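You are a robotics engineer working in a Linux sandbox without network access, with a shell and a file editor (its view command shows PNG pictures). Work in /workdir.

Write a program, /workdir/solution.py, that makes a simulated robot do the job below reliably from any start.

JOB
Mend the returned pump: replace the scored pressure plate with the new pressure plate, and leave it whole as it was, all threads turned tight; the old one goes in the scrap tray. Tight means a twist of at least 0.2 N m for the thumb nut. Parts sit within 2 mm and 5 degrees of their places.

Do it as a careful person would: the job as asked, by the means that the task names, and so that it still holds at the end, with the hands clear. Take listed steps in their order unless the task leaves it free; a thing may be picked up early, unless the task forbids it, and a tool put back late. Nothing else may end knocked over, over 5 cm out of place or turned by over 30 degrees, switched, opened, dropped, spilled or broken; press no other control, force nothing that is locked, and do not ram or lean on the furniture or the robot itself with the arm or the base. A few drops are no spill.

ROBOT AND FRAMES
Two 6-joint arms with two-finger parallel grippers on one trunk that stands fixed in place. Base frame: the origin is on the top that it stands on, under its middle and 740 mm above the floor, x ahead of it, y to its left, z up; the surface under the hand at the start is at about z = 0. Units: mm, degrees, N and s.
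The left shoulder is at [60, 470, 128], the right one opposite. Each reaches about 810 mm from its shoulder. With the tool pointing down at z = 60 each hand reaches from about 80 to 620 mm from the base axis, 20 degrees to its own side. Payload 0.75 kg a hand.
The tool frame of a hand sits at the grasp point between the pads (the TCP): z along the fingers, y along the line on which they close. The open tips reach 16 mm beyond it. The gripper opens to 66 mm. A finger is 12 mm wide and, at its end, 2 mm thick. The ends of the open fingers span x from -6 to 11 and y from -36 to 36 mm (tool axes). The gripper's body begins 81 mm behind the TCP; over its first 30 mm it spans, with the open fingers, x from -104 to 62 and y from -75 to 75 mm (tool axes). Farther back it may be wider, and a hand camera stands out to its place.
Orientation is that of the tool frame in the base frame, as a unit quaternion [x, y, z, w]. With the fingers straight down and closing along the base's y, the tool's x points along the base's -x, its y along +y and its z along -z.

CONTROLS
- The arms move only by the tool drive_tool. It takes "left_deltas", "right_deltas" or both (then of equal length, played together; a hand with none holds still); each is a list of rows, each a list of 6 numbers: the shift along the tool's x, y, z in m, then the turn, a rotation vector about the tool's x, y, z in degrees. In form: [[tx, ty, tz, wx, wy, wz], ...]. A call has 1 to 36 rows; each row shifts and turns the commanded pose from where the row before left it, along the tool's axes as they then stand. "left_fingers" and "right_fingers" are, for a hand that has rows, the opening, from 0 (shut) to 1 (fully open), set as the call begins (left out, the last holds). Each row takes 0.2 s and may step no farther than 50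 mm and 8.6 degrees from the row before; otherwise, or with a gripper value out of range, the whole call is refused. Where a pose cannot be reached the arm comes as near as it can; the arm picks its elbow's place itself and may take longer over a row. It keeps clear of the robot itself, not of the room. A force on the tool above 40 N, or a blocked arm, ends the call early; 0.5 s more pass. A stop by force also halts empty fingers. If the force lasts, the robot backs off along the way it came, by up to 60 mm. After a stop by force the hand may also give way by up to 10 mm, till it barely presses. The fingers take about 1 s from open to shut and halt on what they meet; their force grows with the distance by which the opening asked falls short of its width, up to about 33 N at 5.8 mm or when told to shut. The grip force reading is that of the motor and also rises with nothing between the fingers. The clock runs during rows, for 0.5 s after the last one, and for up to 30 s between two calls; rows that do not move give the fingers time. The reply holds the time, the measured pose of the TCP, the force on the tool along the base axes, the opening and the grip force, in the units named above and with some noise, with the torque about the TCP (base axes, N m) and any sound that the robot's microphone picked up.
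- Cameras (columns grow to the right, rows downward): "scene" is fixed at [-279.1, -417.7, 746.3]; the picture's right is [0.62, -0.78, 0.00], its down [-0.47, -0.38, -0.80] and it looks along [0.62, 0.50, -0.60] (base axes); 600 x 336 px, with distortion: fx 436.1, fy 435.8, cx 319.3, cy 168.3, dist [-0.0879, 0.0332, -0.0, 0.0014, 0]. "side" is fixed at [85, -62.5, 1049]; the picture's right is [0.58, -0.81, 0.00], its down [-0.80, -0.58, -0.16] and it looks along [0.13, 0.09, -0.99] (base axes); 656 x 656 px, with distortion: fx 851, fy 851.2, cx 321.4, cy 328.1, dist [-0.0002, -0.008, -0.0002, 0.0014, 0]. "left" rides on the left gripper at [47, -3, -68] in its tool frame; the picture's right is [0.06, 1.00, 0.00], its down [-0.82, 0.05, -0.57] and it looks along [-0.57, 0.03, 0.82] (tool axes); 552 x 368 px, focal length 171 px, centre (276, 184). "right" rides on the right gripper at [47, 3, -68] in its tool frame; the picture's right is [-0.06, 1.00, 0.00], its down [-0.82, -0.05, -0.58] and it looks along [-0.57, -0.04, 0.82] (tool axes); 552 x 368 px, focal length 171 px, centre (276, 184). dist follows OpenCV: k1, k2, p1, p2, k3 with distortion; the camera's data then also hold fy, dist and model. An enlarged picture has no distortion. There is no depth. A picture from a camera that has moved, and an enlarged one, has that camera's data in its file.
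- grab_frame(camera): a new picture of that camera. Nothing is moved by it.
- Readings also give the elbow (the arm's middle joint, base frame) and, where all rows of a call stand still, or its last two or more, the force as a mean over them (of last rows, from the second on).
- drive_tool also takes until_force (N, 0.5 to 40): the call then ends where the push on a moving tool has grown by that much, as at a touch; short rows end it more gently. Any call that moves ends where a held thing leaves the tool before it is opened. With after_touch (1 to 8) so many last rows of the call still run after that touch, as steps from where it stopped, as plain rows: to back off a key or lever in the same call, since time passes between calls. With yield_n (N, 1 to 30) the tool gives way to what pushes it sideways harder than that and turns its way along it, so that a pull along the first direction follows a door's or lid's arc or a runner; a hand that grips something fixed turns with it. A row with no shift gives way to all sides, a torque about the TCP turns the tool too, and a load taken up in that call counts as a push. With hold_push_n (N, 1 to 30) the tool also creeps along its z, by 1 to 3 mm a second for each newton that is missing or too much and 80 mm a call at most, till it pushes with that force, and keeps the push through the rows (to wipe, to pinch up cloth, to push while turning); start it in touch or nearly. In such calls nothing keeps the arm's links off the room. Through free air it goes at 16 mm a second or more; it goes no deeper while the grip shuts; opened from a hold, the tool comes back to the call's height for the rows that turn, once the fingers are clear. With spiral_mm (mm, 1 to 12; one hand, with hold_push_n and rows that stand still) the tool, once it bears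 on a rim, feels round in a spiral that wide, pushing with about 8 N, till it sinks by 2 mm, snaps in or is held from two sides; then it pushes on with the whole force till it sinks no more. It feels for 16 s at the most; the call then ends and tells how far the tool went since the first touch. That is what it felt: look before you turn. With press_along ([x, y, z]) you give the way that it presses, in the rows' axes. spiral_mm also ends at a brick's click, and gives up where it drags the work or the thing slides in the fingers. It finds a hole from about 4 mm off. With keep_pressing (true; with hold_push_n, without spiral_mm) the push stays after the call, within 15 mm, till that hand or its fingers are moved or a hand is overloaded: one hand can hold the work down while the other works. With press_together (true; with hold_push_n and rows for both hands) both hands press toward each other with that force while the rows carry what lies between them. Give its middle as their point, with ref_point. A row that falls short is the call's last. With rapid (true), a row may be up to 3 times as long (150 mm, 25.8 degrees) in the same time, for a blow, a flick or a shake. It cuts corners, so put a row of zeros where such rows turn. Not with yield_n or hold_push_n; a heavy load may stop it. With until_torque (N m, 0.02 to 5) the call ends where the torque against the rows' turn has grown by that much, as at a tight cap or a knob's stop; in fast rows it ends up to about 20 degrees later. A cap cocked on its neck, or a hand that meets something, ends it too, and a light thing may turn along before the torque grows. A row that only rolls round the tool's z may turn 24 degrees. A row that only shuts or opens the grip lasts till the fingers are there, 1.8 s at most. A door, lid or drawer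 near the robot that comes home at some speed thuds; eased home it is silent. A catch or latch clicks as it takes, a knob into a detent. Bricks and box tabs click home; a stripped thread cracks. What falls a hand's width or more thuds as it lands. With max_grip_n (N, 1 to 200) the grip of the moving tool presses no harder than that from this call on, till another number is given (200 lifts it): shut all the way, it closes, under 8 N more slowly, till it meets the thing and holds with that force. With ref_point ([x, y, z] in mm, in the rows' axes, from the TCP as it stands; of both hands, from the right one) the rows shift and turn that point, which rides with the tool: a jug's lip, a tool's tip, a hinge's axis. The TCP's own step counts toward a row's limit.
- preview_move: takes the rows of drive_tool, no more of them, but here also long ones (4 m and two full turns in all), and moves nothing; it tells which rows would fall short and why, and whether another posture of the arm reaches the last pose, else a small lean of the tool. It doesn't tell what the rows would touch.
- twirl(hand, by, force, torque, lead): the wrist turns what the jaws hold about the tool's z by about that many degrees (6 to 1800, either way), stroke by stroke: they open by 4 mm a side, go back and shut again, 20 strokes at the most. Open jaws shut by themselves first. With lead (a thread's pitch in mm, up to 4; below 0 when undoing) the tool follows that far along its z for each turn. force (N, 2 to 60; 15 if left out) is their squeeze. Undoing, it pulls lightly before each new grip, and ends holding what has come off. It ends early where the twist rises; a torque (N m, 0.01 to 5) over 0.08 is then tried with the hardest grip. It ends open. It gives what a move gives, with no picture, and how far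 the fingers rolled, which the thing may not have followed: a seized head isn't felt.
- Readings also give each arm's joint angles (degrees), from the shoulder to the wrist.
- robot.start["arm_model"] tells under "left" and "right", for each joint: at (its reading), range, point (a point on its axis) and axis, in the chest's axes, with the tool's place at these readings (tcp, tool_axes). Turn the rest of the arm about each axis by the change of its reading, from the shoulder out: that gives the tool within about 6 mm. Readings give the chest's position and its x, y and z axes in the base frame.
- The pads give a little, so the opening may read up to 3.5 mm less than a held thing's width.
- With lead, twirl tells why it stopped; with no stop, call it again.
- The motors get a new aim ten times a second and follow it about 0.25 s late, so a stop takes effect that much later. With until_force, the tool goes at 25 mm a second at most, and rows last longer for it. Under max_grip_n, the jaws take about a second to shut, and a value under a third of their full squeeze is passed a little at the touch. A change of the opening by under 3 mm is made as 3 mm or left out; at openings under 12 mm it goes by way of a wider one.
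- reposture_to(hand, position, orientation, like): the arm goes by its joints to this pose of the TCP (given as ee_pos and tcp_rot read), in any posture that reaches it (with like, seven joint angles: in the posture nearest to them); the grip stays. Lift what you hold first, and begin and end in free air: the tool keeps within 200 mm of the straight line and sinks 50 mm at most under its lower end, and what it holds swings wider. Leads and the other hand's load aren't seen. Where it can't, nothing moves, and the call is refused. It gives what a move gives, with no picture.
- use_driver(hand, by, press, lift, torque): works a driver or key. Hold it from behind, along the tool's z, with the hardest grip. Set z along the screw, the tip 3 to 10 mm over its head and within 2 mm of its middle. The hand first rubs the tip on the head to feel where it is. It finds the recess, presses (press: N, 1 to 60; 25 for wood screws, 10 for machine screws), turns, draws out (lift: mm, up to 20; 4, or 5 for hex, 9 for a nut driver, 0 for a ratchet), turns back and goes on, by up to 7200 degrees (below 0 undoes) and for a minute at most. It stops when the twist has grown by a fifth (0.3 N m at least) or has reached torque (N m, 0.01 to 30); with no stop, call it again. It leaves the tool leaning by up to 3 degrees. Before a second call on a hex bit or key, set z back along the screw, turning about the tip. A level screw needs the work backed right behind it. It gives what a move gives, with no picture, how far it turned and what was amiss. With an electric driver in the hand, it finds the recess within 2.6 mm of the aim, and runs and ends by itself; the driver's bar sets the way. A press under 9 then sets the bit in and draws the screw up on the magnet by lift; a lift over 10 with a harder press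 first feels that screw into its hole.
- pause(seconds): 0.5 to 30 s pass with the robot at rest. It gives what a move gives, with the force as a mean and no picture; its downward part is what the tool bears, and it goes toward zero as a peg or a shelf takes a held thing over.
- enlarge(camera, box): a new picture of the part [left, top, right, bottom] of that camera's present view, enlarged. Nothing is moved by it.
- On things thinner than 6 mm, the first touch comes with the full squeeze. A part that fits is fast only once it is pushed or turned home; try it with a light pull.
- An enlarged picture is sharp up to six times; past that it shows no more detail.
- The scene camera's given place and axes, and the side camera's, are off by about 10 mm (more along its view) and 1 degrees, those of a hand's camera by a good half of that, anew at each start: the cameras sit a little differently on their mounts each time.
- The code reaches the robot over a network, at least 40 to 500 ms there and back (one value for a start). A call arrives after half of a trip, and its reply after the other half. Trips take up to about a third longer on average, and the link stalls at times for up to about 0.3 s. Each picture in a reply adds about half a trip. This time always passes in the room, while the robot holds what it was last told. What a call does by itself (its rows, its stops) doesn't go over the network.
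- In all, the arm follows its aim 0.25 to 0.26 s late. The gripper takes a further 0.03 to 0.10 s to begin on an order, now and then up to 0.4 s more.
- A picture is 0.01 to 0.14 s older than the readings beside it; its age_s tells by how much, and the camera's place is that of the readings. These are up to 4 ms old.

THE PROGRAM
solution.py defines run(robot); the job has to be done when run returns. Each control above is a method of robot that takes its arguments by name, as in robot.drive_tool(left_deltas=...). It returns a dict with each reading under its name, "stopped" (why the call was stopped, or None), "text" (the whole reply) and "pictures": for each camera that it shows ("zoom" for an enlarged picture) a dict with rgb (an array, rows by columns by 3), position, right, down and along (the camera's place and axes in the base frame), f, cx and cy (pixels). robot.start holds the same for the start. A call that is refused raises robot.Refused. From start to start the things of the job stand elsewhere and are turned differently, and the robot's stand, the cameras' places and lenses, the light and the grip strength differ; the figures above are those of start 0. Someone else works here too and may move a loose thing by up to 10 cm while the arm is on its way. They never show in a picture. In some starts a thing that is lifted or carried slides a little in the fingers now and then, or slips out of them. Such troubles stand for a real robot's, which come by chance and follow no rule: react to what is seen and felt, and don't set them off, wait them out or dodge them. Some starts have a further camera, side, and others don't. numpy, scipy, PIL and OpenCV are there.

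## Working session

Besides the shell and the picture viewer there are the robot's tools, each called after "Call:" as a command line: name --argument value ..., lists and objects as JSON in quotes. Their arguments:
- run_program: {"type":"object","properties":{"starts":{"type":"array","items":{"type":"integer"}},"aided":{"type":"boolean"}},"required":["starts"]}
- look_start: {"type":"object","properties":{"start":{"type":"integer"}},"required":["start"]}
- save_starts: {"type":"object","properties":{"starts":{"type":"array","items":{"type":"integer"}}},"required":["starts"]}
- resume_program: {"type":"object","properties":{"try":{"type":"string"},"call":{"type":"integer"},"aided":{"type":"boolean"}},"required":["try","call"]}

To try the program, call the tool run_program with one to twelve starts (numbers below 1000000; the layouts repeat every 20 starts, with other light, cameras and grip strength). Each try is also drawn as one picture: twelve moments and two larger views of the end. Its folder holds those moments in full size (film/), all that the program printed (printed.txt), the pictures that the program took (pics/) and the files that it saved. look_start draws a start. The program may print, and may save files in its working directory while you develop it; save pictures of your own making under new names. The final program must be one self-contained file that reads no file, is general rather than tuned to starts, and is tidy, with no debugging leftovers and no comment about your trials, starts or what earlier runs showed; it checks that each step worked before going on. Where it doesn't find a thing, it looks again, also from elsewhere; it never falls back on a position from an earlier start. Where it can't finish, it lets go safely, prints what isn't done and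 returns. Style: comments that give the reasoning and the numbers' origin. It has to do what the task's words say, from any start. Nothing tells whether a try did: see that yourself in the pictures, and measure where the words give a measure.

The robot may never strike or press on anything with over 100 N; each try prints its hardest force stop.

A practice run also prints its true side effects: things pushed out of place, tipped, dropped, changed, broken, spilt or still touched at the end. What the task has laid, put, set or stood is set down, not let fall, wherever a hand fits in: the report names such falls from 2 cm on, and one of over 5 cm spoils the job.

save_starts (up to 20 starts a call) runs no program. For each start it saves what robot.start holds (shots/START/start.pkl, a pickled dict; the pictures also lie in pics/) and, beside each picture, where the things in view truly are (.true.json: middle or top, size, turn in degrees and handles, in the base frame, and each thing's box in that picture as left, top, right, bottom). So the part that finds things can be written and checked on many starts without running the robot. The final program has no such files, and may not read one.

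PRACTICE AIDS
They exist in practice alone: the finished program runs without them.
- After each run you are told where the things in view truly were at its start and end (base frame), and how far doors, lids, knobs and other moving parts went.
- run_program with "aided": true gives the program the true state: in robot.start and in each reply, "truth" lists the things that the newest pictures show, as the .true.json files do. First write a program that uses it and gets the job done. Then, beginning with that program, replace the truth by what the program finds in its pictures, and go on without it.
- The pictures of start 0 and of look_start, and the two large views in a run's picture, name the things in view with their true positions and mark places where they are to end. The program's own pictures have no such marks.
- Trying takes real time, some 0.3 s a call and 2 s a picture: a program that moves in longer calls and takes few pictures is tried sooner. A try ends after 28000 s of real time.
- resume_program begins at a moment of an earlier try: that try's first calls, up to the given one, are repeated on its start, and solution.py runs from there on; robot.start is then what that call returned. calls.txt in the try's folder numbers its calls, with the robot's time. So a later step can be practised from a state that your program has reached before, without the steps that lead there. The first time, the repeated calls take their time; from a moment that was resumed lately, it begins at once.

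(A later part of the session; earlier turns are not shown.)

```bash
cd /workdir; cat src/d_parts.py
```

```text
# ---------------------------------------------------------------- the loose things
# Colour tests take a pixel's lightness, redness and yellowness (View.tints).

def brass(light, red, yellow):
    return (yellow > 0.5) | (light > -0.3) & (yellow > 0.15) | (light > 0.1)    # it may glare white


def burnt(light, red, yellow):
    return (light < -0.5) & (red > 0.1) & (red < 0.7) & (yellow < 0.6)


def blued(light, red, yellow):
    return (light < -0.4) & (yellow < -0.15)


def pale(light, red, yellow):
    return (light > -0.9) & (abs(red) < 0.2) & (abs(yellow) < 0.25)


def scarlet(light, red, yellow):
    return (red > 0.5) & (yellow < 0.4)


LEAN = 38.0     # the hand can lean this far before its motor or camera nears the bench


@dataclasses.dataclass(eq=False)
class Part:
    """A loose thing. Its frame has the origin in the middle of its foot."""
    name: str
    shape: Shape
    core: Shape             # the edges that look the same however it is turned
    period: float           # the turn after which it looks the same; 0 if it is round
    colour: object
    face: np.ndarray        # where that colour shows
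    radius: float
    height: float
    width: float = 0.0      # where the fingers take it
    grip: float = 0.0       # the fingertips' height over its foot
    turns: tuple = tuple(range(0, 360, 15))     # the yaws that the hand may have to it
    lies: tuple = (90,)     # the tilts at which it rests when it has fallen over
    rim: tuple = None       # height and width of where it is taken when it lies on its face
    seat: np.ndarray = None     # its place in the pump's frame
    entry: float = 0.0      # the height at which its foot meets the stud, boss or dowels
    pose: np.ndarray = None     # where it was last seen
    lost: bool = False
    fitted: bool = False

    def box(self, pose, margin):
        reach = self.radius + margin
        return apply(pose, np.vstack([circle(reach, z, 12)[:, :3] for z in (0, self.height)]))

    def middle(self, pose):
        return at(*apply(pose, (0, 0, self.height / 2)))

    def lowest(self, pose):
        """The height of its lowest point."""
        sine = np.sin(np.radians(tilt_of(pose)))
        return min([pose[2, 3]] + [apply(pose, (x, y, z))[2] - radius * sine
                                   for x, y, radius, bottom, top, *_ in self.core.solids for z in (bottom, top)])

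    def laid(self, turned, x=0.0, y=0.0, level=0.0):
        """Its pose, turned like another, with its middle over x, y and its lowest point at a level."""
        pose = frame(turned[:3, :3], (x, y, 0)) @ at(z=-self.height / 2)
        return at(z=level - self.lowest(pose)) @ pose

    # -- taking it

    def waist(self, pose):
        """The height and the width of the part of it that the fingers close on."""
        return self.rim if self.rim and tilt_of(pose) > 110 else ((self.grip - 3 + self.height) / 2, self.width)

    def overhang(self, pose):
        """How far it reaches in between the fingers."""
        return self.height - self.grip if tilt_of(pose) < 10 else self.waist(pose)[1] / 2 + 8

    def grasp(self, pose, yaw):
        """The tool's pose for taking it along its axis with the hand at that yaw."""
        return pose @ at(z=self.grip + TIP, yaw=yaw - yaw_of(pose)) @ DOWN

    def grasps(self, pose):
        """All the tool's poses for taking it. Tilted, it can also be taken across its level diameter."""
        tilt, waist = tilt_of(pose), at(*apply(pose, (0, 0, self.waist(pose)[0])))
        headings = range(0, 360, 30) if tilt > 165 else [heading_of(pose)] * int(tilt > 15)
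        # The pads' middle is 3 mm off the tool's axis, and they go 3 mm past the waist.
        return [self.grasp(pose, yaw_of(pose) + turn) for turn in self.turns if tilt < LEAN] + [
            waist @ leant(heading, lean) @ at(z=TIP - 3, yaw=heading + half) @ DOWN @ at(x=-3)
            for heading in headings for lean in np.linspace(0, min(tilt, LEAN), 4) for half in (0, 180)]

    # -- seeing it

    def turned(self, pose, count=24):
        """The turns of a pose that a search has to try."""
        angular = self.period and self.core is self.shape
        return [pose @ at(yaw=yaw) for yaw in np.arange(count) * self.period / count] if angular else [pose]

    def plain(self, view):
        return view.blue_as_black() if self.colour is blued else view

    def spin(self, view, pose, turn, others):
        """The pose turned, by up to turn degrees, so that most of its holes, ears or flutes fit."""
        turn = min(turn, self.period / 2)
        poses = [pose @ at(yaw=yaw) for yaw in np.arange(-turn, turn, 2)]
        return max(poses, key=lambda pose: slide(view, self.shape, pose, 0.3, others)[1]
                   * len(view.outline(self.shape, pose, others)[0]))

    def locate(self, view, guesses, reach, others=(), tilt=1.0, turn=90, tries=3):
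        """Its pose within reach mm of one of the guesses, and how well that fits."""
        view = self.plain(view)
        slid = [slide(view, self.core, pose, reach, others) for guess in guesses for pose in self.turned(guess)]
        spread, results = [3, 3, 3, tilt, tilt, 3 * bool(self.period)], []
        for pose in leading(slid, tries, reach / 6):
            pose, _ = fit([(view, self.core)], pose, spread, others, (4, 3))
            if self.core is not self.shape:
                pose = self.spin(view, pose, turn, others)
            pose, share = fit([(view, self.shape)], pose, spread, others, (3, 2, 1.5))
            _, pixels, _ = view.outline(Shape([self.face]), pose, others)
            pixels = pixels[view.shows(pixels)]
            if len(pixels) > 8 and view.sample(self.colour(*view.tints), pixels).mean() > 0.5:
                results.append((pose, share))
        return best_of(results)

    def search(self, view, levels, tilt, allowed, others=()):
        """Its likeliest pose anywhere in a picture, resting on one of some levels at about that tilt."""
        marks = view.rough & ndimage.binary_dilation(self.colour(*view.tints)) & (view.covered == 0)
        yaw = at(yaw=0 if self.pose is None else yaw_of(self.pose))
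        lies = [leant(heading, tilt) @ yaw for heading in range(0, 360, 360 // int(1 + 15 * np.sin(np.radians(tilt))))]
        plain, slid = self.plain(view), []
        for level in levels:
            spots = view.ground(np.argwhere(marks)[:, ::-1], level + self.height / 2)
            cells, counts = np.unique(np.round(spots[allowed(spots), :2] / 40) * 40, axis=0, return_counts=True)
            slid += [slide(plain, self.core, pose, max(30, self.radius * 0.8)) for x, y in cells[counts > 8]
                     for lie in lies for pose in self.turned(self.laid(lie, x, y, level), 2 if tilt else 12)]
        found = leading([result for result in slid if allowed(self.middle(result[0])[:3, 3])], 3, self.radius / 2)
        return best_of([self.close_in(view, pose, 8 if tilt else 1, others) for pose in found])

    def close_in(self, view, pose, tilt, others):
        """Its pose from a rough one, which is least sure along the line of sight."""
        ray = self.middle(pose)[:3, 3] - view.camera[:3, 3]
        guesses = [at(*(depth * ray / norm(ray))) @ pose for depth in (-10, -5, 0, 5, 10)]
        pose, share = self.locate(view, guesses, 10, others, tilt, tries=1)
        return self.locate(view, [pose], 3, others, tilt, turn=10, tries=1) if share else (pose, share)


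def make_nut(side):
    return Part("thumb nut", NUT, NUT_CORE, 18, brass, circle(8.5, 15.9), radius=13, height=16, width=25.5, grip=3.5,
                seat=at(0, side * STUD_Y, DECK + COVER_EAR), entry=STUD_TOP)


def make_plate(name, colour):
    turns = [turn for turn in range(0, 360, 15) if 30 <= turn % 90 <= 60]      # both kinds of hole show
    return Part(name, PLATE, PLATE_CORE, 180, colour, circle(18, PLATE_FACE), radius=29, height=PLATE_TOP,
                width=24, grip=13, turns=turns, lies=(130, 180), rim=(PLATE_FACE / 2, 58),
                seat=at(z=DECK), entry=DOWEL_TOP)


def make_cover():
    # Only from its side does the camera see both ears.
    return Part("cover", COVER, COVER_CORE, 180, pale, circle(30, COVER_EAR), radius=65, height=COVER_TOP,
                width=40, grip=COVER_EAR + 3, turns=(0, 180), seat=at(z=DECK), entry=STUD_TOP)


def make_top():
    """The cover with both nuts on it, by which the closed pump is found."""
    nuts = NUT_CORE.shifted(0, STUD_Y, COVER_EAR) + NUT_CORE.shifted(0, -STUD_Y, COVER_EAR)
    return dataclasses.replace(make_cover(), shape=COVER + nuts)


def make_spring():
    return Part("plate spring", SPRING, SPRING, 360, blued, circle(15.6, 13), radius=17, height=SPRING_HEIGHT,
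                width=34, grip=3.5, seat=at(z=DECK + PLATE_FACE), entry=DECK + PLATE_TOP)


def make_ring():
    return Part("backing ring", RING, RING, 0, pale, circle(16, 8), radius=20, height=8, width=40, grip=1.8,
                seat=at(z=DECK + PLATE_FACE + SPRING_HEIGHT), entry=DECK + PLATE_TOP)


def make_tray():
    return Part("scrap tray", TRAY, TRAY, 180, scarlet, circle(45, TRAY_RIM / 2), radius=85, height=TRAY_RIM)
```

```bash
cd /workdir; cat src/e_arm.py src/f_bench.py
```

```text
# ---------------------------------------------------------------- the arms

JOINTS = [0, 1, 3, 4, 5, 6]     # the third of the seven readings is no joint on this arm
FULL_OPENING = 66.0
ROLL_LIMIT = 165.0              # the wrist rolls 175 degrees either way
STRETCHED = 11.3                # the elbow's reading at the arm's full length
MAX_SAG = np.array([2, 8, 6, 3, 4, 0.5])    # trailing by more than this is no sag but an obstacle


class Arm:
    """One arm with its hand camera.

    The motors' readings miss the true pose by millimetres and degrees, so all poses
    here are in a world frame tied to the pump: each sight of the pump refines a model
    of joint offsets that turns readings into such poses.
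    """

    def __init__(self, robot, side):
        self.robot, self.side = robot, side
        model = robot.start["arm_model"][side]
        chest = frame(nearest_rotation(robot.start["chest axes"]), robot.start["chest position"])
        self.limits = np.array(model["range"])[JOINTS]
        self.points = apply(chest, np.array(model["point"])[JOINTS])
        axes = np.array(model["axis"])[JOINTS] @ chest[:3, :3].T
        self.axes = axes / norm(axes, axis=1, keepdims=True)
        self.tool = chest @ frame(nearest_rotation(model["tool_axes"]), model["tcp"])
        # The last joint rolls the tool about its own z: make that exact, and count it the same way on both arms.
        self.signs = np.r_[np.ones(5), -np.sign(self.axes[5] @ self.tool[:3, 2])]
        self.points[5], self.axes[5] = self.tool[:3, 3], -self.tool[:3, 2]
        self.zero = np.array(model["at"])[JOINTS] * self.signs
        self.lens = robot.start["pictures"][side]
        self.mount = inv(self.tool) @ camera_of(self.lens)
        colours = self.lens["rgb"].reshape(-1, 3)
        self.white = np.median(colours[colours[:, 1] >= np.percentile(colours[:, 1], 70)], axis=0)
        self.errors = np.zeros(10)      # six joint offsets, then shift and yaw of the stand
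        self.remainder = np.zeros(6)    # what the model left unexplained at the last sight
        self.sightings = []
        self.calibrated = False
        self.read(robot.start)
        self.restart()
        self.adrift = False

    # -- kinematics

    def chain(self, joints):
        """The tool's pose for joint angles, and its change per degree of each joint."""
        pose, points, axes = np.eye(4), [], []
        for point, axis, angle in zip(self.points, self.axes, joints - self.zero):
            points.append(apply(pose, point))
            axes.append(pose[:3, :3] @ axis)
            turn = cv2.Rodrigues(axis * np.radians(angle))[0]
            pose = pose @ frame(turn, point - turn @ point)
        pose = pose @ self.tool
        return pose, np.c_[np.radians(np.cross(axes, pose[:3, 3] - points)), axes].T

    def stand(self, errors):
        middle = at(250, 50)    # turning about the work area keeps yaw and shift apart
        return middle @ at(*errors[6:]) @ inv(middle)

    def pose_at(self, joints):
        return moved(self.stand(self.errors) @ self.chain(joints + self.errors[:6])[0], self.remainder)

    @property
    def pose(self):
        return self.pose_at(self.joints)

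    @property
    def shoulder(self):
        return self.stand(self.errors) @ at(*self.points[1])

    def solve(self, goal, start=None, margin=4):
        """The joint angles for a pose, or None if it is out of reach."""
        goal = inv(self.stand(self.errors)) @ moved(goal, -self.remainder)
        joints = (self.joints if start is None else start) + self.errors[:6]
        for _ in range(30):
            joints[2] = max(joints[2], STRETCHED + 5)
            pose, rates = self.chain(joints)
            miss = gap(pose, goal)
            if norm(miss) < 0.01:
                joints = wrap(joints - self.errors[:6])
                inside = (joints > self.limits[:, 0] + margin) & (joints < self.limits[:, 1] - margin)
                return joints if inside.all() and abs(joints[3]) < 90 else None
            step = np.linalg.solve(rates.T @ rates + 1e-4 * np.eye(6), rates.T @ miss)
            joints = joints + step * min(1, 20 / abs(step).max())
        return None

    def bearing(self, place):
        """The direction from the shoulder to a place, which is the hand's yaw there with no roll."""
        x, y = place[:2, 3] - self.shoulder[:2, 3]
        return np.degrees(np.arctan2(y, x))

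    def rolls_to(self, goal):
        return abs(wrap(yaw_of(goal @ DOWN) - self.bearing(goal))) < ROLL_LIMIT - 10

    def leaning(self, goal):
        """The joint angles for a pose, with the tool leaning outward if the arm is too short for it."""
        for lean in range(0, 45, 4):
            joints = self.solve(frame((leant(self.bearing(goal), -lean) @ goal)[:3, :3], goal[:3, 3]))
            if joints is not None and joints[2] > STRETCHED + 17:       # a straight elbow has no grip on the radius
                return joints
        raise Trouble("a place is out of the %s arm's reach" % self.side)

    def learn(self, pose):
        """Take in that the tool was seen to be at this pose."""
        self.sightings.append((self.joints, pose))
        kept = []
        for joints, seen in self.sightings[::-1]:
            if all(abs(joints - other).max() > 3 for other, _ in kept):
                kept.append((joints, seen))
        self.sightings = kept[:16][::-1]
        spread = np.array([0.6, 0.6, 0.9, 2.5, 2.5, 3, 40, 40, 1.5, 5])   # the wrist joints err most

        def misfit(errors):
            stand = self.stand(errors)
            return np.concatenate([gap(stand @ self.chain(joints + errors[:6])[0], seen) / ([0.3] * 3 + [0.2] * 3)
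                                   for joints, seen in self.sightings] + [errors / spread])

        for _ in range(3):
            misses = misfit(self.errors)
            slope = np.array([(misfit(self.errors + 0.01 * e) - misses) / 0.01 for e in np.eye(10)]).T
            self.errors = self.errors - np.linalg.lstsq(slope, misses, rcond=None)[0]
        self.remainder = np.zeros(6)
        self.remainder = gap(self.pose, pose)

    # -- readings

    def read(self, reply):
        self.opening = reply[self.side + "_gripper_width"]
        self.force = np.array(reply.get(self.side + "_mean force", reply[self.side + "_wrist_force"]))
        # The angles come in steps of 0.1 degree, nearly 1 mm; the TCP's position is finer.
        joints = np.array(reply[self.side + "_joint angles"])[JOINTS] * self.signs
        pose, rates = self.chain(joints)
        miss = np.array(reply[self.side + "_ee_pos"]) - pose[:3, 3]
        self.joints = joints + rates[:3].T @ np.linalg.solve(rates[:3] @ rates[:3].T + 0.5 * np.eye(3), miss)

    def restart(self):
        """After a stop the controller aims about where the arm is, with the slack unknown."""
        self.aim, self.adrift = self.joints.copy(), True
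        self.way = np.zeros(6)          # the way each joint was last driven
        self.sag = np.zeros(6)          # aim less reading, in the middle of the slack

    def slack(self, joints):
        """How far each joint trails its aim, from sweeps to and fro; the shoulder's friction grows with its load."""
        return np.array([0.12, np.clip(0.56 + 0.007 * joints[1], 0.35, 0.9), 0.27, 0.05, 0.1, 0.18])

    # -- moving

    def drive(self, aims, **options):
        """Aim at some joint angles, a row each; tells whether until_torque ended that."""
        aims = np.clip(aims, *(self.limits + [1, -1]).T)
        poses = [self.chain(aim)[0] for aim in [self.aim, *aims]]
        rows = [(vector(inv(a) @ b) / [1000, 1000, 1000, 1, 1, 1]).round(7).tolist() for a, b in zip(poses, poses[1:])]
        reply = self.robot.drive_tool(**{self.side + "_deltas": rows}, **options)
        self.read(reply)
        self.aim = aims[-1]
        if reply["stopped"]:
            self.restart()
            if "until_torque" not in options or "torque" not in reply["stopped"]:
                raise Trouble(reply["stopped"])
        return bool(reply["stopped"])

    def play(self, path, **options):
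        """Drive through joint angles, leading every joint by its slack."""
        for first in range(0, len(path), 36):
            before = last = self.joints
            aims = [self.aim]
            for joints in path[first:first + 36]:
                moves = abs(joints - last) > 0.02
                self.way = np.where(moves, np.sign(joints - last), self.way)
                last = np.where(moves, joints, last)
                aims.append(np.where(moves, joints + self.sag + self.way * self.slack(joints), aims[-1]))
            if self.drive(aims[1:], **options):
                return True
            trail = self.aim - self.joints - self.way * self.slack(self.joints)
            self.sag = np.clip(np.where(last != before, trail, self.sag), -MAX_SAG, MAX_SAG)
        return False

    def route(self, start, end, pace=24.0, straight=True):
        """Rows of joint angles at up to pace mm each, on a line or else joint by joint."""
        poses = [self.pose_at(joints) for joints in np.linspace(start, end, 9)]
        steps = np.array([gap(a, b) for a, b in zip(poses, poses[1:])]) * 8
        # Easing in and out makes the middle rows half as long again as the mean.
        count = int(1.5 * max(norm(steps[:, :3], axis=1).max() / pace, norm(steps[:, 3:], axis=1).max() / 6)) + 1
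        shares = np.linspace(0, 1, count + 1)[1:]
        path = []
        for share in shares * shares * (3 - 2 * shares):
            joints = start + share * (end - start)
            exact = self.solve(moved(poses[0], share * gap(poses[0], poses[-1])), joints) if straight else None
            path.append(joints if exact is None else exact)
        return path

    def go(self, goal, pace=24.0, straight=True):
        path = self.route(self.joints, self.leaning(goal), pace, straight)
        self.play(path + path[-1:] * (len(path) > 2))

    def nudge(self, goal, point):
        """One small step toward a pose, exact above all for the level place of a point of the tool.

        A big joint that has to turn round lands least surely, so the wrist takes over where it can.
        """
        here = self.pose @ at(*point)
        rates = np.array([gap(here, self.pose_at(self.joints + 0.1 * e) @ at(*point)) / 0.1 for e in np.eye(6)]).T
        weight = 1 / np.array([0.15, 0.15, 0.6, 0.3, 0.3, 0.25])
        rates, miss = rates * weight[:, None], gap(here, goal @ at(*point)) * weight
        choices = []
        for used in itertools.product((0, 1), (0, 1), (0, 1), (1,), (1,), (0, 1)):
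            step = np.linalg.lstsq(rates * used, miss, rcond=None)[0] * used
            bother = np.where(step * self.way > 0, 0.3, 1.0) * [2, 4, 3, 0, 0, 0.7] @ used
            choices.append((step, -np.sum((rates @ step - miss) ** 2) - bother))
        step = best_of(choices)[0]
        self.play([self.joints + step * min(1, 3 / max(abs(step).max(), 1e-6))])

    def settle(self, goal, within, point=(0, 0, TIP), height=1.0):
        """Nudge until a point of the tool is that near its place; tells whether it got there."""
        for attempt in range(14):
            miss = gap(self.pose @ at(*point), goal @ at(*point)) / (1 + attempt / 20)
            if norm(miss[:2]) < within and abs(miss[2]) < height and norm(miss[3:]) < 0.3 + within:
                return True
            self.nudge(goal, point)
            if norm(self.force) > 28:
                break
        return False

    def lower(self, goal):
        """Go straight down to a pose, or till something bears the hand; gives the height left.

        Friction alone shows as some newtons, so a touch is a push together with a stall.
        """
        top = left = self.pose[2, 3] - goal[2, 3]
        sag = self.sag
        for _ in range(25):
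            step = min(left, 3.0 if top - left < 8 or left < 12 else 7.0)
            self.go(at(z=left - step) @ goal, 4)
            before, left = left, self.pose[2, 3] - goal[2, 3]
            dlog('    lower', round(step, 1), gap(goal, self.pose), self.force)  #DEV
            if left < 0.5 or self.force[2] > (10 if before - left < 0.4 * step else 20):
                break
        self.relax(sag)
        return left

    def relax(self, sag):
        """Stop pressing: aim where the arm is, given its sag in free air."""
        self.sag, self.way = sag, np.zeros(6)
        self.drive(list(np.linspace(self.aim, self.joints + sag, 3)[1:]))

    def fingers(self, opening):
        self.drive([self.aim], **{self.side + "_fingers": min(1.0, opening / FULL_OPENING)})

    def roll(self, angle, opening, pace=21.0, **options):
        """Set the fingers, give them time, and roll the wrist alone to an angle."""
        count = int(abs(angle - self.joints[5]) / pace) + 1
        path = [np.r_[self.joints[:5], roll] for roll in np.linspace(self.joints[5], angle, count + 1)]
        stopped = self.play(path[:1] + path, **{self.side + "_fingers": opening / FULL_OPENING}, **options)
        if opening and self.adrift:
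            # A free wrist has no sag in its roll, so it shows where the controller aims.
            self.aim[5], self.sag[5], self.adrift = self.joints[5] + self.way[5] * self.slack(self.joints)[5], 0, False
        return stopped

    def mean_twist(self, count):
        """The torque about the upright; one reading scatters by 0.025 N m."""
        return np.mean([self.robot.pause(seconds=0.5)[self.side + "_moment"][2] for _ in range(count)])

    # -- looking

    def look(self, points, most=4.0, tool=None):
        """A picture from the hand, enlarged up to most times round some points; tool is its pose among these."""
        tool = self.pose if tool is None else tool
        fingers = [apply(tool, finger_hull(self.opening, side)) for side in (1, -1)]
        return self.picture(tool @ self.mount, points, most, fingers)

    def look_round(self):
        """A picture of all that shows above the fingers: 47 degrees to each side."""
        return self.look(apply(self.pose @ self.mount, [(-106, -107, 100), (106, 30, 100)]))

    def picture(self, camera, points, most, bodies=()):
        size = np.array(self.lens["rgb"].shape[1::-1])
        low, high = np.zeros(2), size
        if points is not None:
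            local = apply(inv(camera), points)
            pixels = local[:, :2] / np.maximum(local[:, 2:], 10) * self.lens["f"] + [self.lens["cx"], self.lens["cy"]]
            low, high = np.clip(pixels.min(0), 0, size), np.clip(pixels.max(0), 0, size)
        # Keep the picture's own shape exactly, so that the pixels stay square.
        unit = size // np.gcd(*size)
        span = np.minimum(np.ceil(max(((high - low) / unit).max(), size[0] / unit[0] / most)) * unit, size)
        corner = np.clip(np.round((low + high - span) / 2), 0, size - span)
        reply = self.robot.enlarge(camera=self.side, box=[int(value) for value in np.r_[corner, corner + span]])
        return View(reply["pictures"]["zoom"], camera, self.white, bodies)

    def find_camera(self):
        """Find how the camera sits on its mount from the fingers' outline at two openings."""
        sights = []
        tips = [(x, y, z) for x, z in ((20, TIP), (-15, -5)) for y in (-45, 45)]
        for opening, points in ((24, None), (FULL_OPENING, tips), (FULL_OPENING, None)):
            if abs(self.opening - opening) > 1:
                self.fingers(opening)
            sights.append((self.picture(self.mount, points, 3), finger_edges(self.opening)))
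        guesses = [slide(*sights[-1], at(*(depth * self.mount[:3, 2])), 16) for depth in range(-24, 25, 2)]
        tool, share = best_of([fit(sights, guess, [5, 5, 5, 0.6, 0.6, 0.6], reaches=(8, 5, 3, 2, 1.5))
                               for guess in leading(guesses, 4)])
        dlog('camera', self.side, round(share, 2), vector(tool))  #DEV
        if share > 0.6:
            self.mount = inv(tool) @ self.mount
        return share > 0.6


# ---------------------------------------------------------------- the bench

CELL = 5.0


def depth_in(mask):
    return ndimage.distance_transform_edt(mask) * CELL


class Bench:
    """A map of where the bench was seen bare, and of how high things stand on it."""

    def __init__(self):
        self.x, self.y = np.mgrid[-150:750:CELL, -700:700:CELL]
        self.bare = np.zeros(self.x.shape, bool)
        self.mapped = False
        self.furnish([])

    def cells(self, points):
        index = np.round((np.asarray(points)[..., :2] - [self.x[0, 0], self.y[0, 0]]) / CELL).astype(int)
        return tuple(np.moveaxis(np.clip(index, 0, np.array(self.x.shape) - 1), -1, 0))

    def distance(self, x, y):
        return np.hypot(self.x - x, self.y - y)

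    def add(self, view):
        """Mark the wide plain stretches that a picture shows; the gaps in a drawing are too small."""
        plain = ~ndimage.binary_dilation(view.rough, iterations=2) & pale(*view.tints)
        pixels = view.project(np.dstack([self.x, self.y, 0 * self.x]))
        patches, _ = ndimage.label(depth_in(view.shows(pixels) & view.sample(plain, pixels)) > 18)
        wide = (np.bincount(patches.ravel()) > 100)[patches] & (patches > 0)
        if wide.any():
            self.bare |= depth_in(~wide) <= 22

    def surrounds(self, points, radius):
        """Which points have bare bench round them, as a drawing on the leaflet has not."""
        rings = points[..., None, :] + circle(radius + 25, 0)[:, :3]
        return (self.bare[self.cells(rings)].mean(-1) > 0.15) & (abs(points[..., :2] - [250, 0]) < [330, 620]).all(-1)

    def furnish(self, posts):
        """Work out the heights, given the known things as upright posts (x, y, radius, top)."""
        # What else is there is the leaflet, which leans back: 265 mm up over 135 mm.
        heights = np.minimum(2 * depth_in(~self.bare), 240) * self.mapped
        taken = ~self.bare
        for x, y, radius, top in posts:
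            inside = self.distance(x, y) <= radius + CELL / 2
            heights, taken = np.maximum(heights, inside * top), taken | inside
        self.room = depth_in(~taken)
        self.tight, self.safe = (cv2.dilate(np.where(heights > 0, heights + margin, -10), disc(size))
                                 for size, margin in ((3, 5), (9, 18)))

    def crowding(self, points):
        """A cost for how near some points come to things."""
        cells = self.cells(points)
        return sum(weight * np.clip(heights[cells] - points[..., 2], 0, 10).sum(-1)
                   for weight, heights in ((10, self.tight), (1, self.safe)))

    def clears(self, points):
        return (points[..., 2] >= np.maximum(self.safe[self.cells(points)], 18)).all()
```

```bash
cd /workdir; sed -n 1,330p src/g_job.py
```

```text
# ---------------------------------------------------------------- the job

REACH = 550.0           # from the shoulder, with the fingers down and the elbow still bent
HIGH = 280.0            # at this height the fingers pass over everything on the bench
SEEN = 0.45             # this share of an outline tells a thing from chance edges
FOUND = 0.52            # a search over a whole picture meets better chance fits
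SURE = 0.65             # no wrong pose fits as well as this
PITCH = 1.25            # of the M8 studs
THREAD = 8.0            # a nut rises this far from its seat until it is free
SNUG = 0.12             # N m: well above what a free nut takes
TIGHT = 0.31            # N m: the 0.2 asked for, and a margin for the readings
TIGHT_ENOUGH = 0.25     # where the pads slip before that


class Job:
    def __init__(self, robot):
        self.robot = robot
        self.arms = [Arm(robot, "left"), Arm(robot, "right")]
        self.arm = None             # the one at work; the other keeps out of its way
        self.bench = Bench()
        self.pump = None
        self.nuts = [make_nut(1), make_nut(-1)]
        self.cover, self.ring, self.spring, self.tray = make_cover(), make_ring(), make_spring(), make_tray()
        self.old, self.new = make_plate("scored plate", burnt), make_plate("new plate", brass)
        self.stack = [self.old, self.spring, self.ring, self.cover] + self.nuts
        self.parts = self.stack + [self.new, self.tray]
        self.held = None
        self.grasp = None           # the held part's pose in the tool frame
        self.width = 0.0            # what the fingers are to close on

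    # -- the scene

    def seat(self, part):
        return self.pump @ part.seat

    def on_pump(self, part):
        return apart(part.pose, self.seat(part)) < 8 and part.pose[2, 3] > DECK - 5 and tilt_of(part.pose) < 15

    def placed(self, part):
        """Whether a part stands at a known place."""
        return part.pose is not None and not part.lost and part is not self.held

    def near_pump(self, part):
        return apart(part.middle(part.pose), self.pump) < 70 and part.lowest(part.pose) > DECK / 2

    def posts(self, without=None):
        """The known things as upright posts."""
        base = self.arms[0].stand(self.arms[0].errors)
        groups = [(base, [(0, 0, 55, 0, 100), (0, 0, 35, 0, 900)]),     # the trunk's pole
                  (self.pump, BODY.solids + [(x, y, 30, 0, 12) for x in (-24, 24) for y in (-61, -20, 20, 61)])]
        groups += [(arm.shoulder, [(0, 0, 110, 0, -90), (0, 0, 70, 0, 50)]) for arm in self.arms]
        rim = [(x, y, 4, 0, TRAY_RIM) for x, y in TRAY.edges[:, :2]] + [(0, 0, 60, 0, TRAY_FLOOR)]
        groups += [(part.pose, part.shape.solids or rim) for part in self.parts
                   if self.placed(part) and part is not without]
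        ends = [(apply(pose, (x, y, z)), radius, np.sin(np.radians(tilt_of(pose))))
                for pose, solids in groups for x, y, radius, bottom, top, *_ in solids for z in (bottom, top)]
        return [(x, y, radius, z + radius * sine) for (x, y, z), radius, sine in ends]

    def in_front(self, part=None):
        """What may hide a part, or the pump."""
        others = [(self.held.shape, self.arm.pose @ self.grasp)] if self.held else []
        return others + [(other.shape, other.pose) for other in self.parts if other not in (part, self.tray)
                         and self.placed(other) and (part or other is not self.cover or not other.fitted)]

    def sight(self, guess=None, view=None):
        """Look at the pump, and set the arm's model by where it shows."""
        arm = self.arm
        shape = BODY + COVER.shifted(z=DECK) if self.cover.fitted else BODY
        box = [(x, s * y, z) for x in (-55, 55) for s in (1, -1) for y, z in ((92, 0), (70, STUD_TOP))]
        view, others = view or arm.look(apply(self.pump, box)), self.in_front()
        seen, share = fit([(view, shape)], self.pump, [2, 2, 2, 1, 1, 1], others, pivot=arm.pose)
        if share < 0.65:
            guess = self.pump if guess is None else guess
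            pivot = guess @ at(z=100)
            tilts = itertools.product((-4, 0, 4), repeat=3)
            slid = [slide(view, shape, pivot @ motion((0, 0, 0, *tilt)) @ at(z=-100), 25, others) for tilt in tilts]
            seen, share = best_of([(seen, share)] + [
                fit([(view, shape)], pose, [10, 10, 10, 3, 3, 3], others, (8, 5, 3, 2, 1.5), pivot)
                for pose in leading(slid, 8)])
        dlog('sight %.2f' % share, view.n, gap(arm.pose, self.pump @ inv(seen) @ arm.pose))  #DEV
        if share > FOUND:
            arm.learn(self.pump @ inv(seen) @ arm.pose)
        return share > FOUND

    def need_sight(self):
        if not self.sight():
            raise Trouble("the pump does not show clearly")

    def survey(self):
        """Find the pump, tie both arms to it, and map the bench."""
        looks = []
        for arm in self.arms:
            for x in (300, 160):
                arm.go(at(x, np.sign(arm.shoulder[1, 3]) * 170, HIGH) @ DOWN, straight=False)
                arm.calibrated = arm.calibrated or arm.find_camera()
                looks.append((arm, arm.joints, arm.look_round()))
                self.bench.add(looks[-1][2])
        pose, share = best_of([self.spot_pump(view) for _, _, view in looks])
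        if share < FOUND:
            raise Trouble("the pump was not found")
        self.pump = at(*pose[:2, 3], yaw=wrap(yaw_of(pose), 180))
        dlog('pump', vector(self.pump))  #DEV
        for part in self.stack:
            part.pose, part.fitted = self.seat(part), True
        for arm in sorted(self.arms, key=lambda arm: -apart(arm.shoulder, self.pump)):
            self.use(arm)
            looks += self.tie()
        self.bench.bare[:] = False
        for arm, joints, view in looks:
            view.camera = arm.pose_at(joints) @ arm.mount
            self.bench.add(view)
        for part in (self.tray, self.new):
            pose, share = best_of([self.spot(part, view) for _, _, view in looks])
            part.pose = pose if share > SEEN else None
        known = [(self.pump, 105)] + [(part.pose, part.radius + 15) for part in (self.tray, self.new)]
        for pose, radius in known:
            if pose is not None:
                self.bench.bare |= self.bench.distance(*pose[:2, 3]) < radius
        self.bench.mapped = True
        dmap(self)  #DEV

    def spot_pump(self, view):
        """The closed pump's pose in a picture, by its cover."""
        pose, share = make_top().search(view, [DECK], 0, lambda points: self.bench.surrounds(points, 100))
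        dlog('spot pump', view.n, round(share, 2), share and vector(pose))  #DEV
        return (pose @ at(z=-DECK), share) if share > FOUND else (None, 0.0)

    def tie(self):
        """Look at the pump in several postures, so that the arm's joint offsets come apart."""
        arm, looks = self.arm, []
        way = (self.pump[:2, 3] - arm.shoulder[:2, 3]) / apart(self.pump, arm.shoulder)
        across = wrap(np.degrees(np.arctan2(way[1], way[0])) + 90, 180)     # the picture is widest this way
        for short, z, yaw in ((0, 240, 0), (80, 230, across), (0, 210, -2 * across), (40, 260, across), (0, 220, -across)):
            radius = min(apart(self.pump, arm.shoulder), 570) - short
            if len(arm.sightings) < 3:
                arm.go(at(*(arm.shoulder[:2, 3] + radius * way), z, yaw) @ DOWN, straight=False)
                view = arm.look_round()
                guess = self.pump if arm.sightings else self.spot_pump(view)[0]
                if guess is not None:
                    self.sight(guess @ at(yaw=180 * (abs(wrap(yaw_of(guess) - yaw_of(self.pump))) > 90)), view)
                looks.append((arm, arm.joints, view))
        dlog('errors', arm.side, arm.errors)  #DEV
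        if not arm.sightings:
            raise Trouble("the %s hand's camera does not find the pump" % arm.side)
        return looks

    def spot(self, part, view, fallen=False):
        """Search a picture for a part: upright on the bench or, if it may have fallen, anyhow and on the pump too."""
        def allowed(points):
            out = norm(points[..., :2] - self.pump[:2, 3], axis=-1)
            return np.where(points[..., 2] > DECK - 5, out < 75, (out > 40) & self.bench.surrounds(points, part.radius))

        def evidence(pose, share):
            """From some sides a part shows so few edges that they fit anything round."""
            floor = DECK if apart(part.middle(pose), self.pump) < 25 else 0
            count = view.shows(view.outline(part.shape, pose, others)[1]).sum()
            return count * (share - 0.3) * (part.lowest(pose) > floor - 10)

        view = view.without([other.box(other.pose, -3) for other in self.parts
                             if other is not part and other.colour is part.colour and self.placed(other)])
        others = self.in_front(part) + [(BODY, self.pump)]
        pose, share = part.search(view, [0], 0, allowed, others)
        if fallen and share < SURE:
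            found = [(pose, share)] + [part.search(view, levels, tilt, allowed, others) for tilt in (0, 15, 32, *part.lies)
                                       for levels in ((0, 11), range(int(DECK), 130, 13))]
            dlog('   ', [(round(s, 2), round(evidence(p, s)), round(tilt_of(p)), round(part.lowest(p))) for p, s in found if s > 0.4])  #DEV
            pose, share = max(found, key=lambda result: result[1] > SEEN and evidence(*result))
        elif share and not fallen:      # its size in the picture tells its distance less well than the bench does
            pose = at(*view.ground(view.project(part.middle(pose)[:3, 3]), part.height / 2)[:2], yaw=yaw_of(pose))
        dlog('spot', part.name, view.n, round(share, 2), share and part.middle(pose)[:3, 3], share and round(tilt_of(pose)), dtruth(self, part, pose))  #DEV
        return pose, share

    def check(self, part, rises=(-3, 0, 3)):
        """Look closely at a part where it should be; tells whether it is there."""
        reach = max(16, 0.4 * part.radius)
        view = self.arm.look(part.box(part.pose, reach + 2))
        guesses = [at(z=rise) @ part.pose for rise in rises]
        pose, share = part.locate(view, guesses, reach, self.in_front(part), 1 if tilt_of(part.pose) < 3 else 4)
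        dlog('check', part.name, view.n, round(share, 2), share and gap(part.pose, pose), dtruth(self, part, pose))  #DEV
        if share > SEEN:
            part.pose = pose
        return share > SEEN

    def inspect(self, part, pose):
        """Search again from close above what may be a fallen part."""
        middle = part.middle(pose)
        arm = self.use(self.arm_for(middle))
        self.bench.furnish(self.posts())
        stations = [middle @ at(z=part.radius + 55, yaw=yaw) @ DOWN for yaw in range(0, 360, 30)]
        station = min(stations, key=lambda station: self.awkwardness(station, FULL_OPENING))
        while not self.bench.clears(apply(station, hand_points(FULL_OPENING))) and station[2, 3] < HIGH:
            station = at(z=10) @ station
        self.travel(station)
        if apart(middle, self.pump) < 100:
            self.sight()
        return self.spot(part, arm.look(part.box(pose, 25), 2.5), fallen=True)

    def seek(self, part):
        """Look for a part that is not where it was: first round that place, then all over the bench."""
        stations = [] if part.pose is None else [at(*part.pose[:2, 3], 175 + part.height, yaw) for yaw in (0, 90, -90, 180)]
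        stations += [at(x, y, HIGH, yaw) for y in (150, -150) for x, yaw in ((300, 0), (160, 0), (180, 90), (180, -90))]
        stations += [at(x, y, HIGH) for y in (-400, 400) for x in (380, 230)]
        part.lost, fallen = True, part is not self.tray
        for station in stations:
            if not self.held:
                self.use(self.arm_for(station)).fingers(FULL_OPENING)
            if apart(station, self.arm.shoulder) > REACH + 30 or not self.arm.rolls_to(station @ DOWN):
                continue
            self.travel(station @ DOWN, above=True)
            pose, share = self.spot(part, self.arm.look_round(), fallen)
            if fallen and share > SEEN:
                pose, share = self.inspect(part, pose)
            if share > FOUND:
                part.pose, part.lost = pose, False
                return
        raise Trouble("the %s was not found" % part.name)

    # -- getting about

    def arm_for(self, place, toward=None):
        """An arm that reaches a place and, if there is a choice, the next one too."""
        def cost(arm):
            beyond = [max(0, apart(pose, arm.shoulder) - REACH) for pose in (place, place if toward is None else toward)]
            return beyond[0], beyond[1], arm is not self.arm
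        return min(self.arms, key=cost)

    def use(self, arm):
        if arm is not self.arm:
            self.retire()
            self.arm = arm
        return arm

    def retire(self):
        self.travel(at(230, np.sign(self.arm.shoulder[1, 3]) * 430, HIGH) @ DOWN)

    def bulk(self, opening):
        """Points of the hand and of what it holds, in the tool frame."""
        points = hand_points(opening)
        if self.held:
            foot = [circle(self.held.radius * share, 0, 24)[:, :3] for share in (0.2, 0.5, 0.75, 1)]
            points = np.vstack([points, apply(self.grasp, np.vstack(foot)), self.held.box(self.grasp, 0)])
        return points

    def travel(self, goal, above=False):
        """Up, across no higher than is safe, and (unless above) down to a pose."""
        arm, points = self.arm, self.bulk(self.arm.opening)
        self.bench.furnish(self.posts() + [(*self.pump[:2, 3], STUD_Y + 5, STUD_TOP)])
        for level in np.arange(0, HIGH + 30, 10):
            up, over = (arm.leaning(at(z=max(0, level - pose[2, 3])) @ pose) for pose in (arm.pose, goal))
            if all(self.bench.clears(apply(arm.pose_at(joints), points)) for joints in np.linspace(up, over, 40)):
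                break
        dlog('travel', arm.side, goal[:3, 3], round(yaw_of(goal @ DOWN)), 'level', level)  #DEV
        legs = [(arm.joints, up, 16, True), (up, over, 28, False)] + [(over, arm.leaning(goal), 14, True)] * (not above)
        path = [joints for leg in legs if abs(leg[1] - leg[0]).max() > 0.05 for joints in arm.route(*leg)]
        arm.play(path + path[-1:])

    def awkwardness(self, pose, opening):
        """A cost for having the open hand at a pose."""
        points = apply(pose, hand_points(opening))
        possible = self.arm.rolls_to(pose) if tilt_of(pose @ DOWN) < 8 else self.arm.solve(pose, margin=12) is not None
        # Yaw 0 keeps the bulky motor away from the trunk.
        return self.bench.crowding(points) + abs(yaw_of(pose @ DOWN)) / 20 + 1e4 * (not possible)

    def handiest(self, places):
        """Of some places for the held part, the one that leaves the hand most room."""
        return min(places, key=lambda place: self.awkwardness(self.holding_at(place), self.opening))

    # -- taking and putting down

    @property
    def opening(self):
        return min(self.width + 14, FULL_OPENING)

    def choose_grasp(self, part, failed):
        """The tool's pose for taking a part: with room, in line with it, and unlike those that failed."""
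        def cost(goal):
            grasp = inv(part.pose) @ goal
            ends = [goal] + [self.seat(part) @ grasp] * (part is self.cover)        # it goes back the same way round
            return (sum(self.awkwardness(end, self.opening) for end in ends) + 10 * tilt_of(grasp @ DOWN)
                    + 2000 * sum(norm(gap(goal, other)[3:]) < 25 for other in failed))

        if part in self.nuts and self.on_pump(part):
            return part.grasp(at(*part.pose[:3, 3]), self.arm.bearing(part.pose) + 8 - ROLL_LIMIT)
        self.bench.furnish(self.posts(without=part))
        return min(part.grasps(part.pose), key=cost)

    def reach_for(self, part, toward):
        """Bring the open fingers round a part, following it if it has been moved."""
        failed = []
        for _ in range(6):
            if not self.placed(part):
                self.seek(part)
            arm, expected = self.use(self.arm_for(part.pose, toward)), part.pose
            self.width = part.waist(expected)[1]
            goal, clear = self.choose_grasp(part, failed), part.overhang(expected) + 16
            arm.fingers(self.opening)
            self.travel(goal @ at(z=-clear))
            if self.near_pump(part):
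                self.sight()
            part.lost = not self.check(part)
            if part.lost or apart(part.pose, expected) > 10:
                continue
            goal, expected = carried(goal, expected, part.pose), part.pose
            arm.settle(goal @ at(z=6 - clear), 1.5, height=3)
            arm.go(goal @ at(z=-2.5), 6)
            if self.check(part) and apart(part.pose, expected) < 5 and arm.settle(carried(goal, expected, part.pose), 0.7):
                return
            failed.append(goal)
            arm.go(goal @ at(z=-clear), 6)
        raise Trouble("the fingers did not get round the %s" % part.name)

    def take(self, part, toward):
        self.reach_for(part, toward)
        arm, rise = self.arm, 20
        if part in self.nuts and self.on_pump(part):
            self.unscrew(part)
        if self.near_pump(part):
            rise = max(10, (part.entry if part.fitted else STUD_TOP) + 8 - part.lowest(part.pose))
        arm.fingers(0)
        self.held, self.grasp, part.fitted = part, inv(arm.pose) @ part.pose, False
        self.need_grip()
        arm.go(at(z=rise) @ arm.pose, 5)
        self.measure()

    def gripping(self):
        """The pads give by up to 3.5 mm."""
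        return -4 < self.arm.opening - self.width < 2
```

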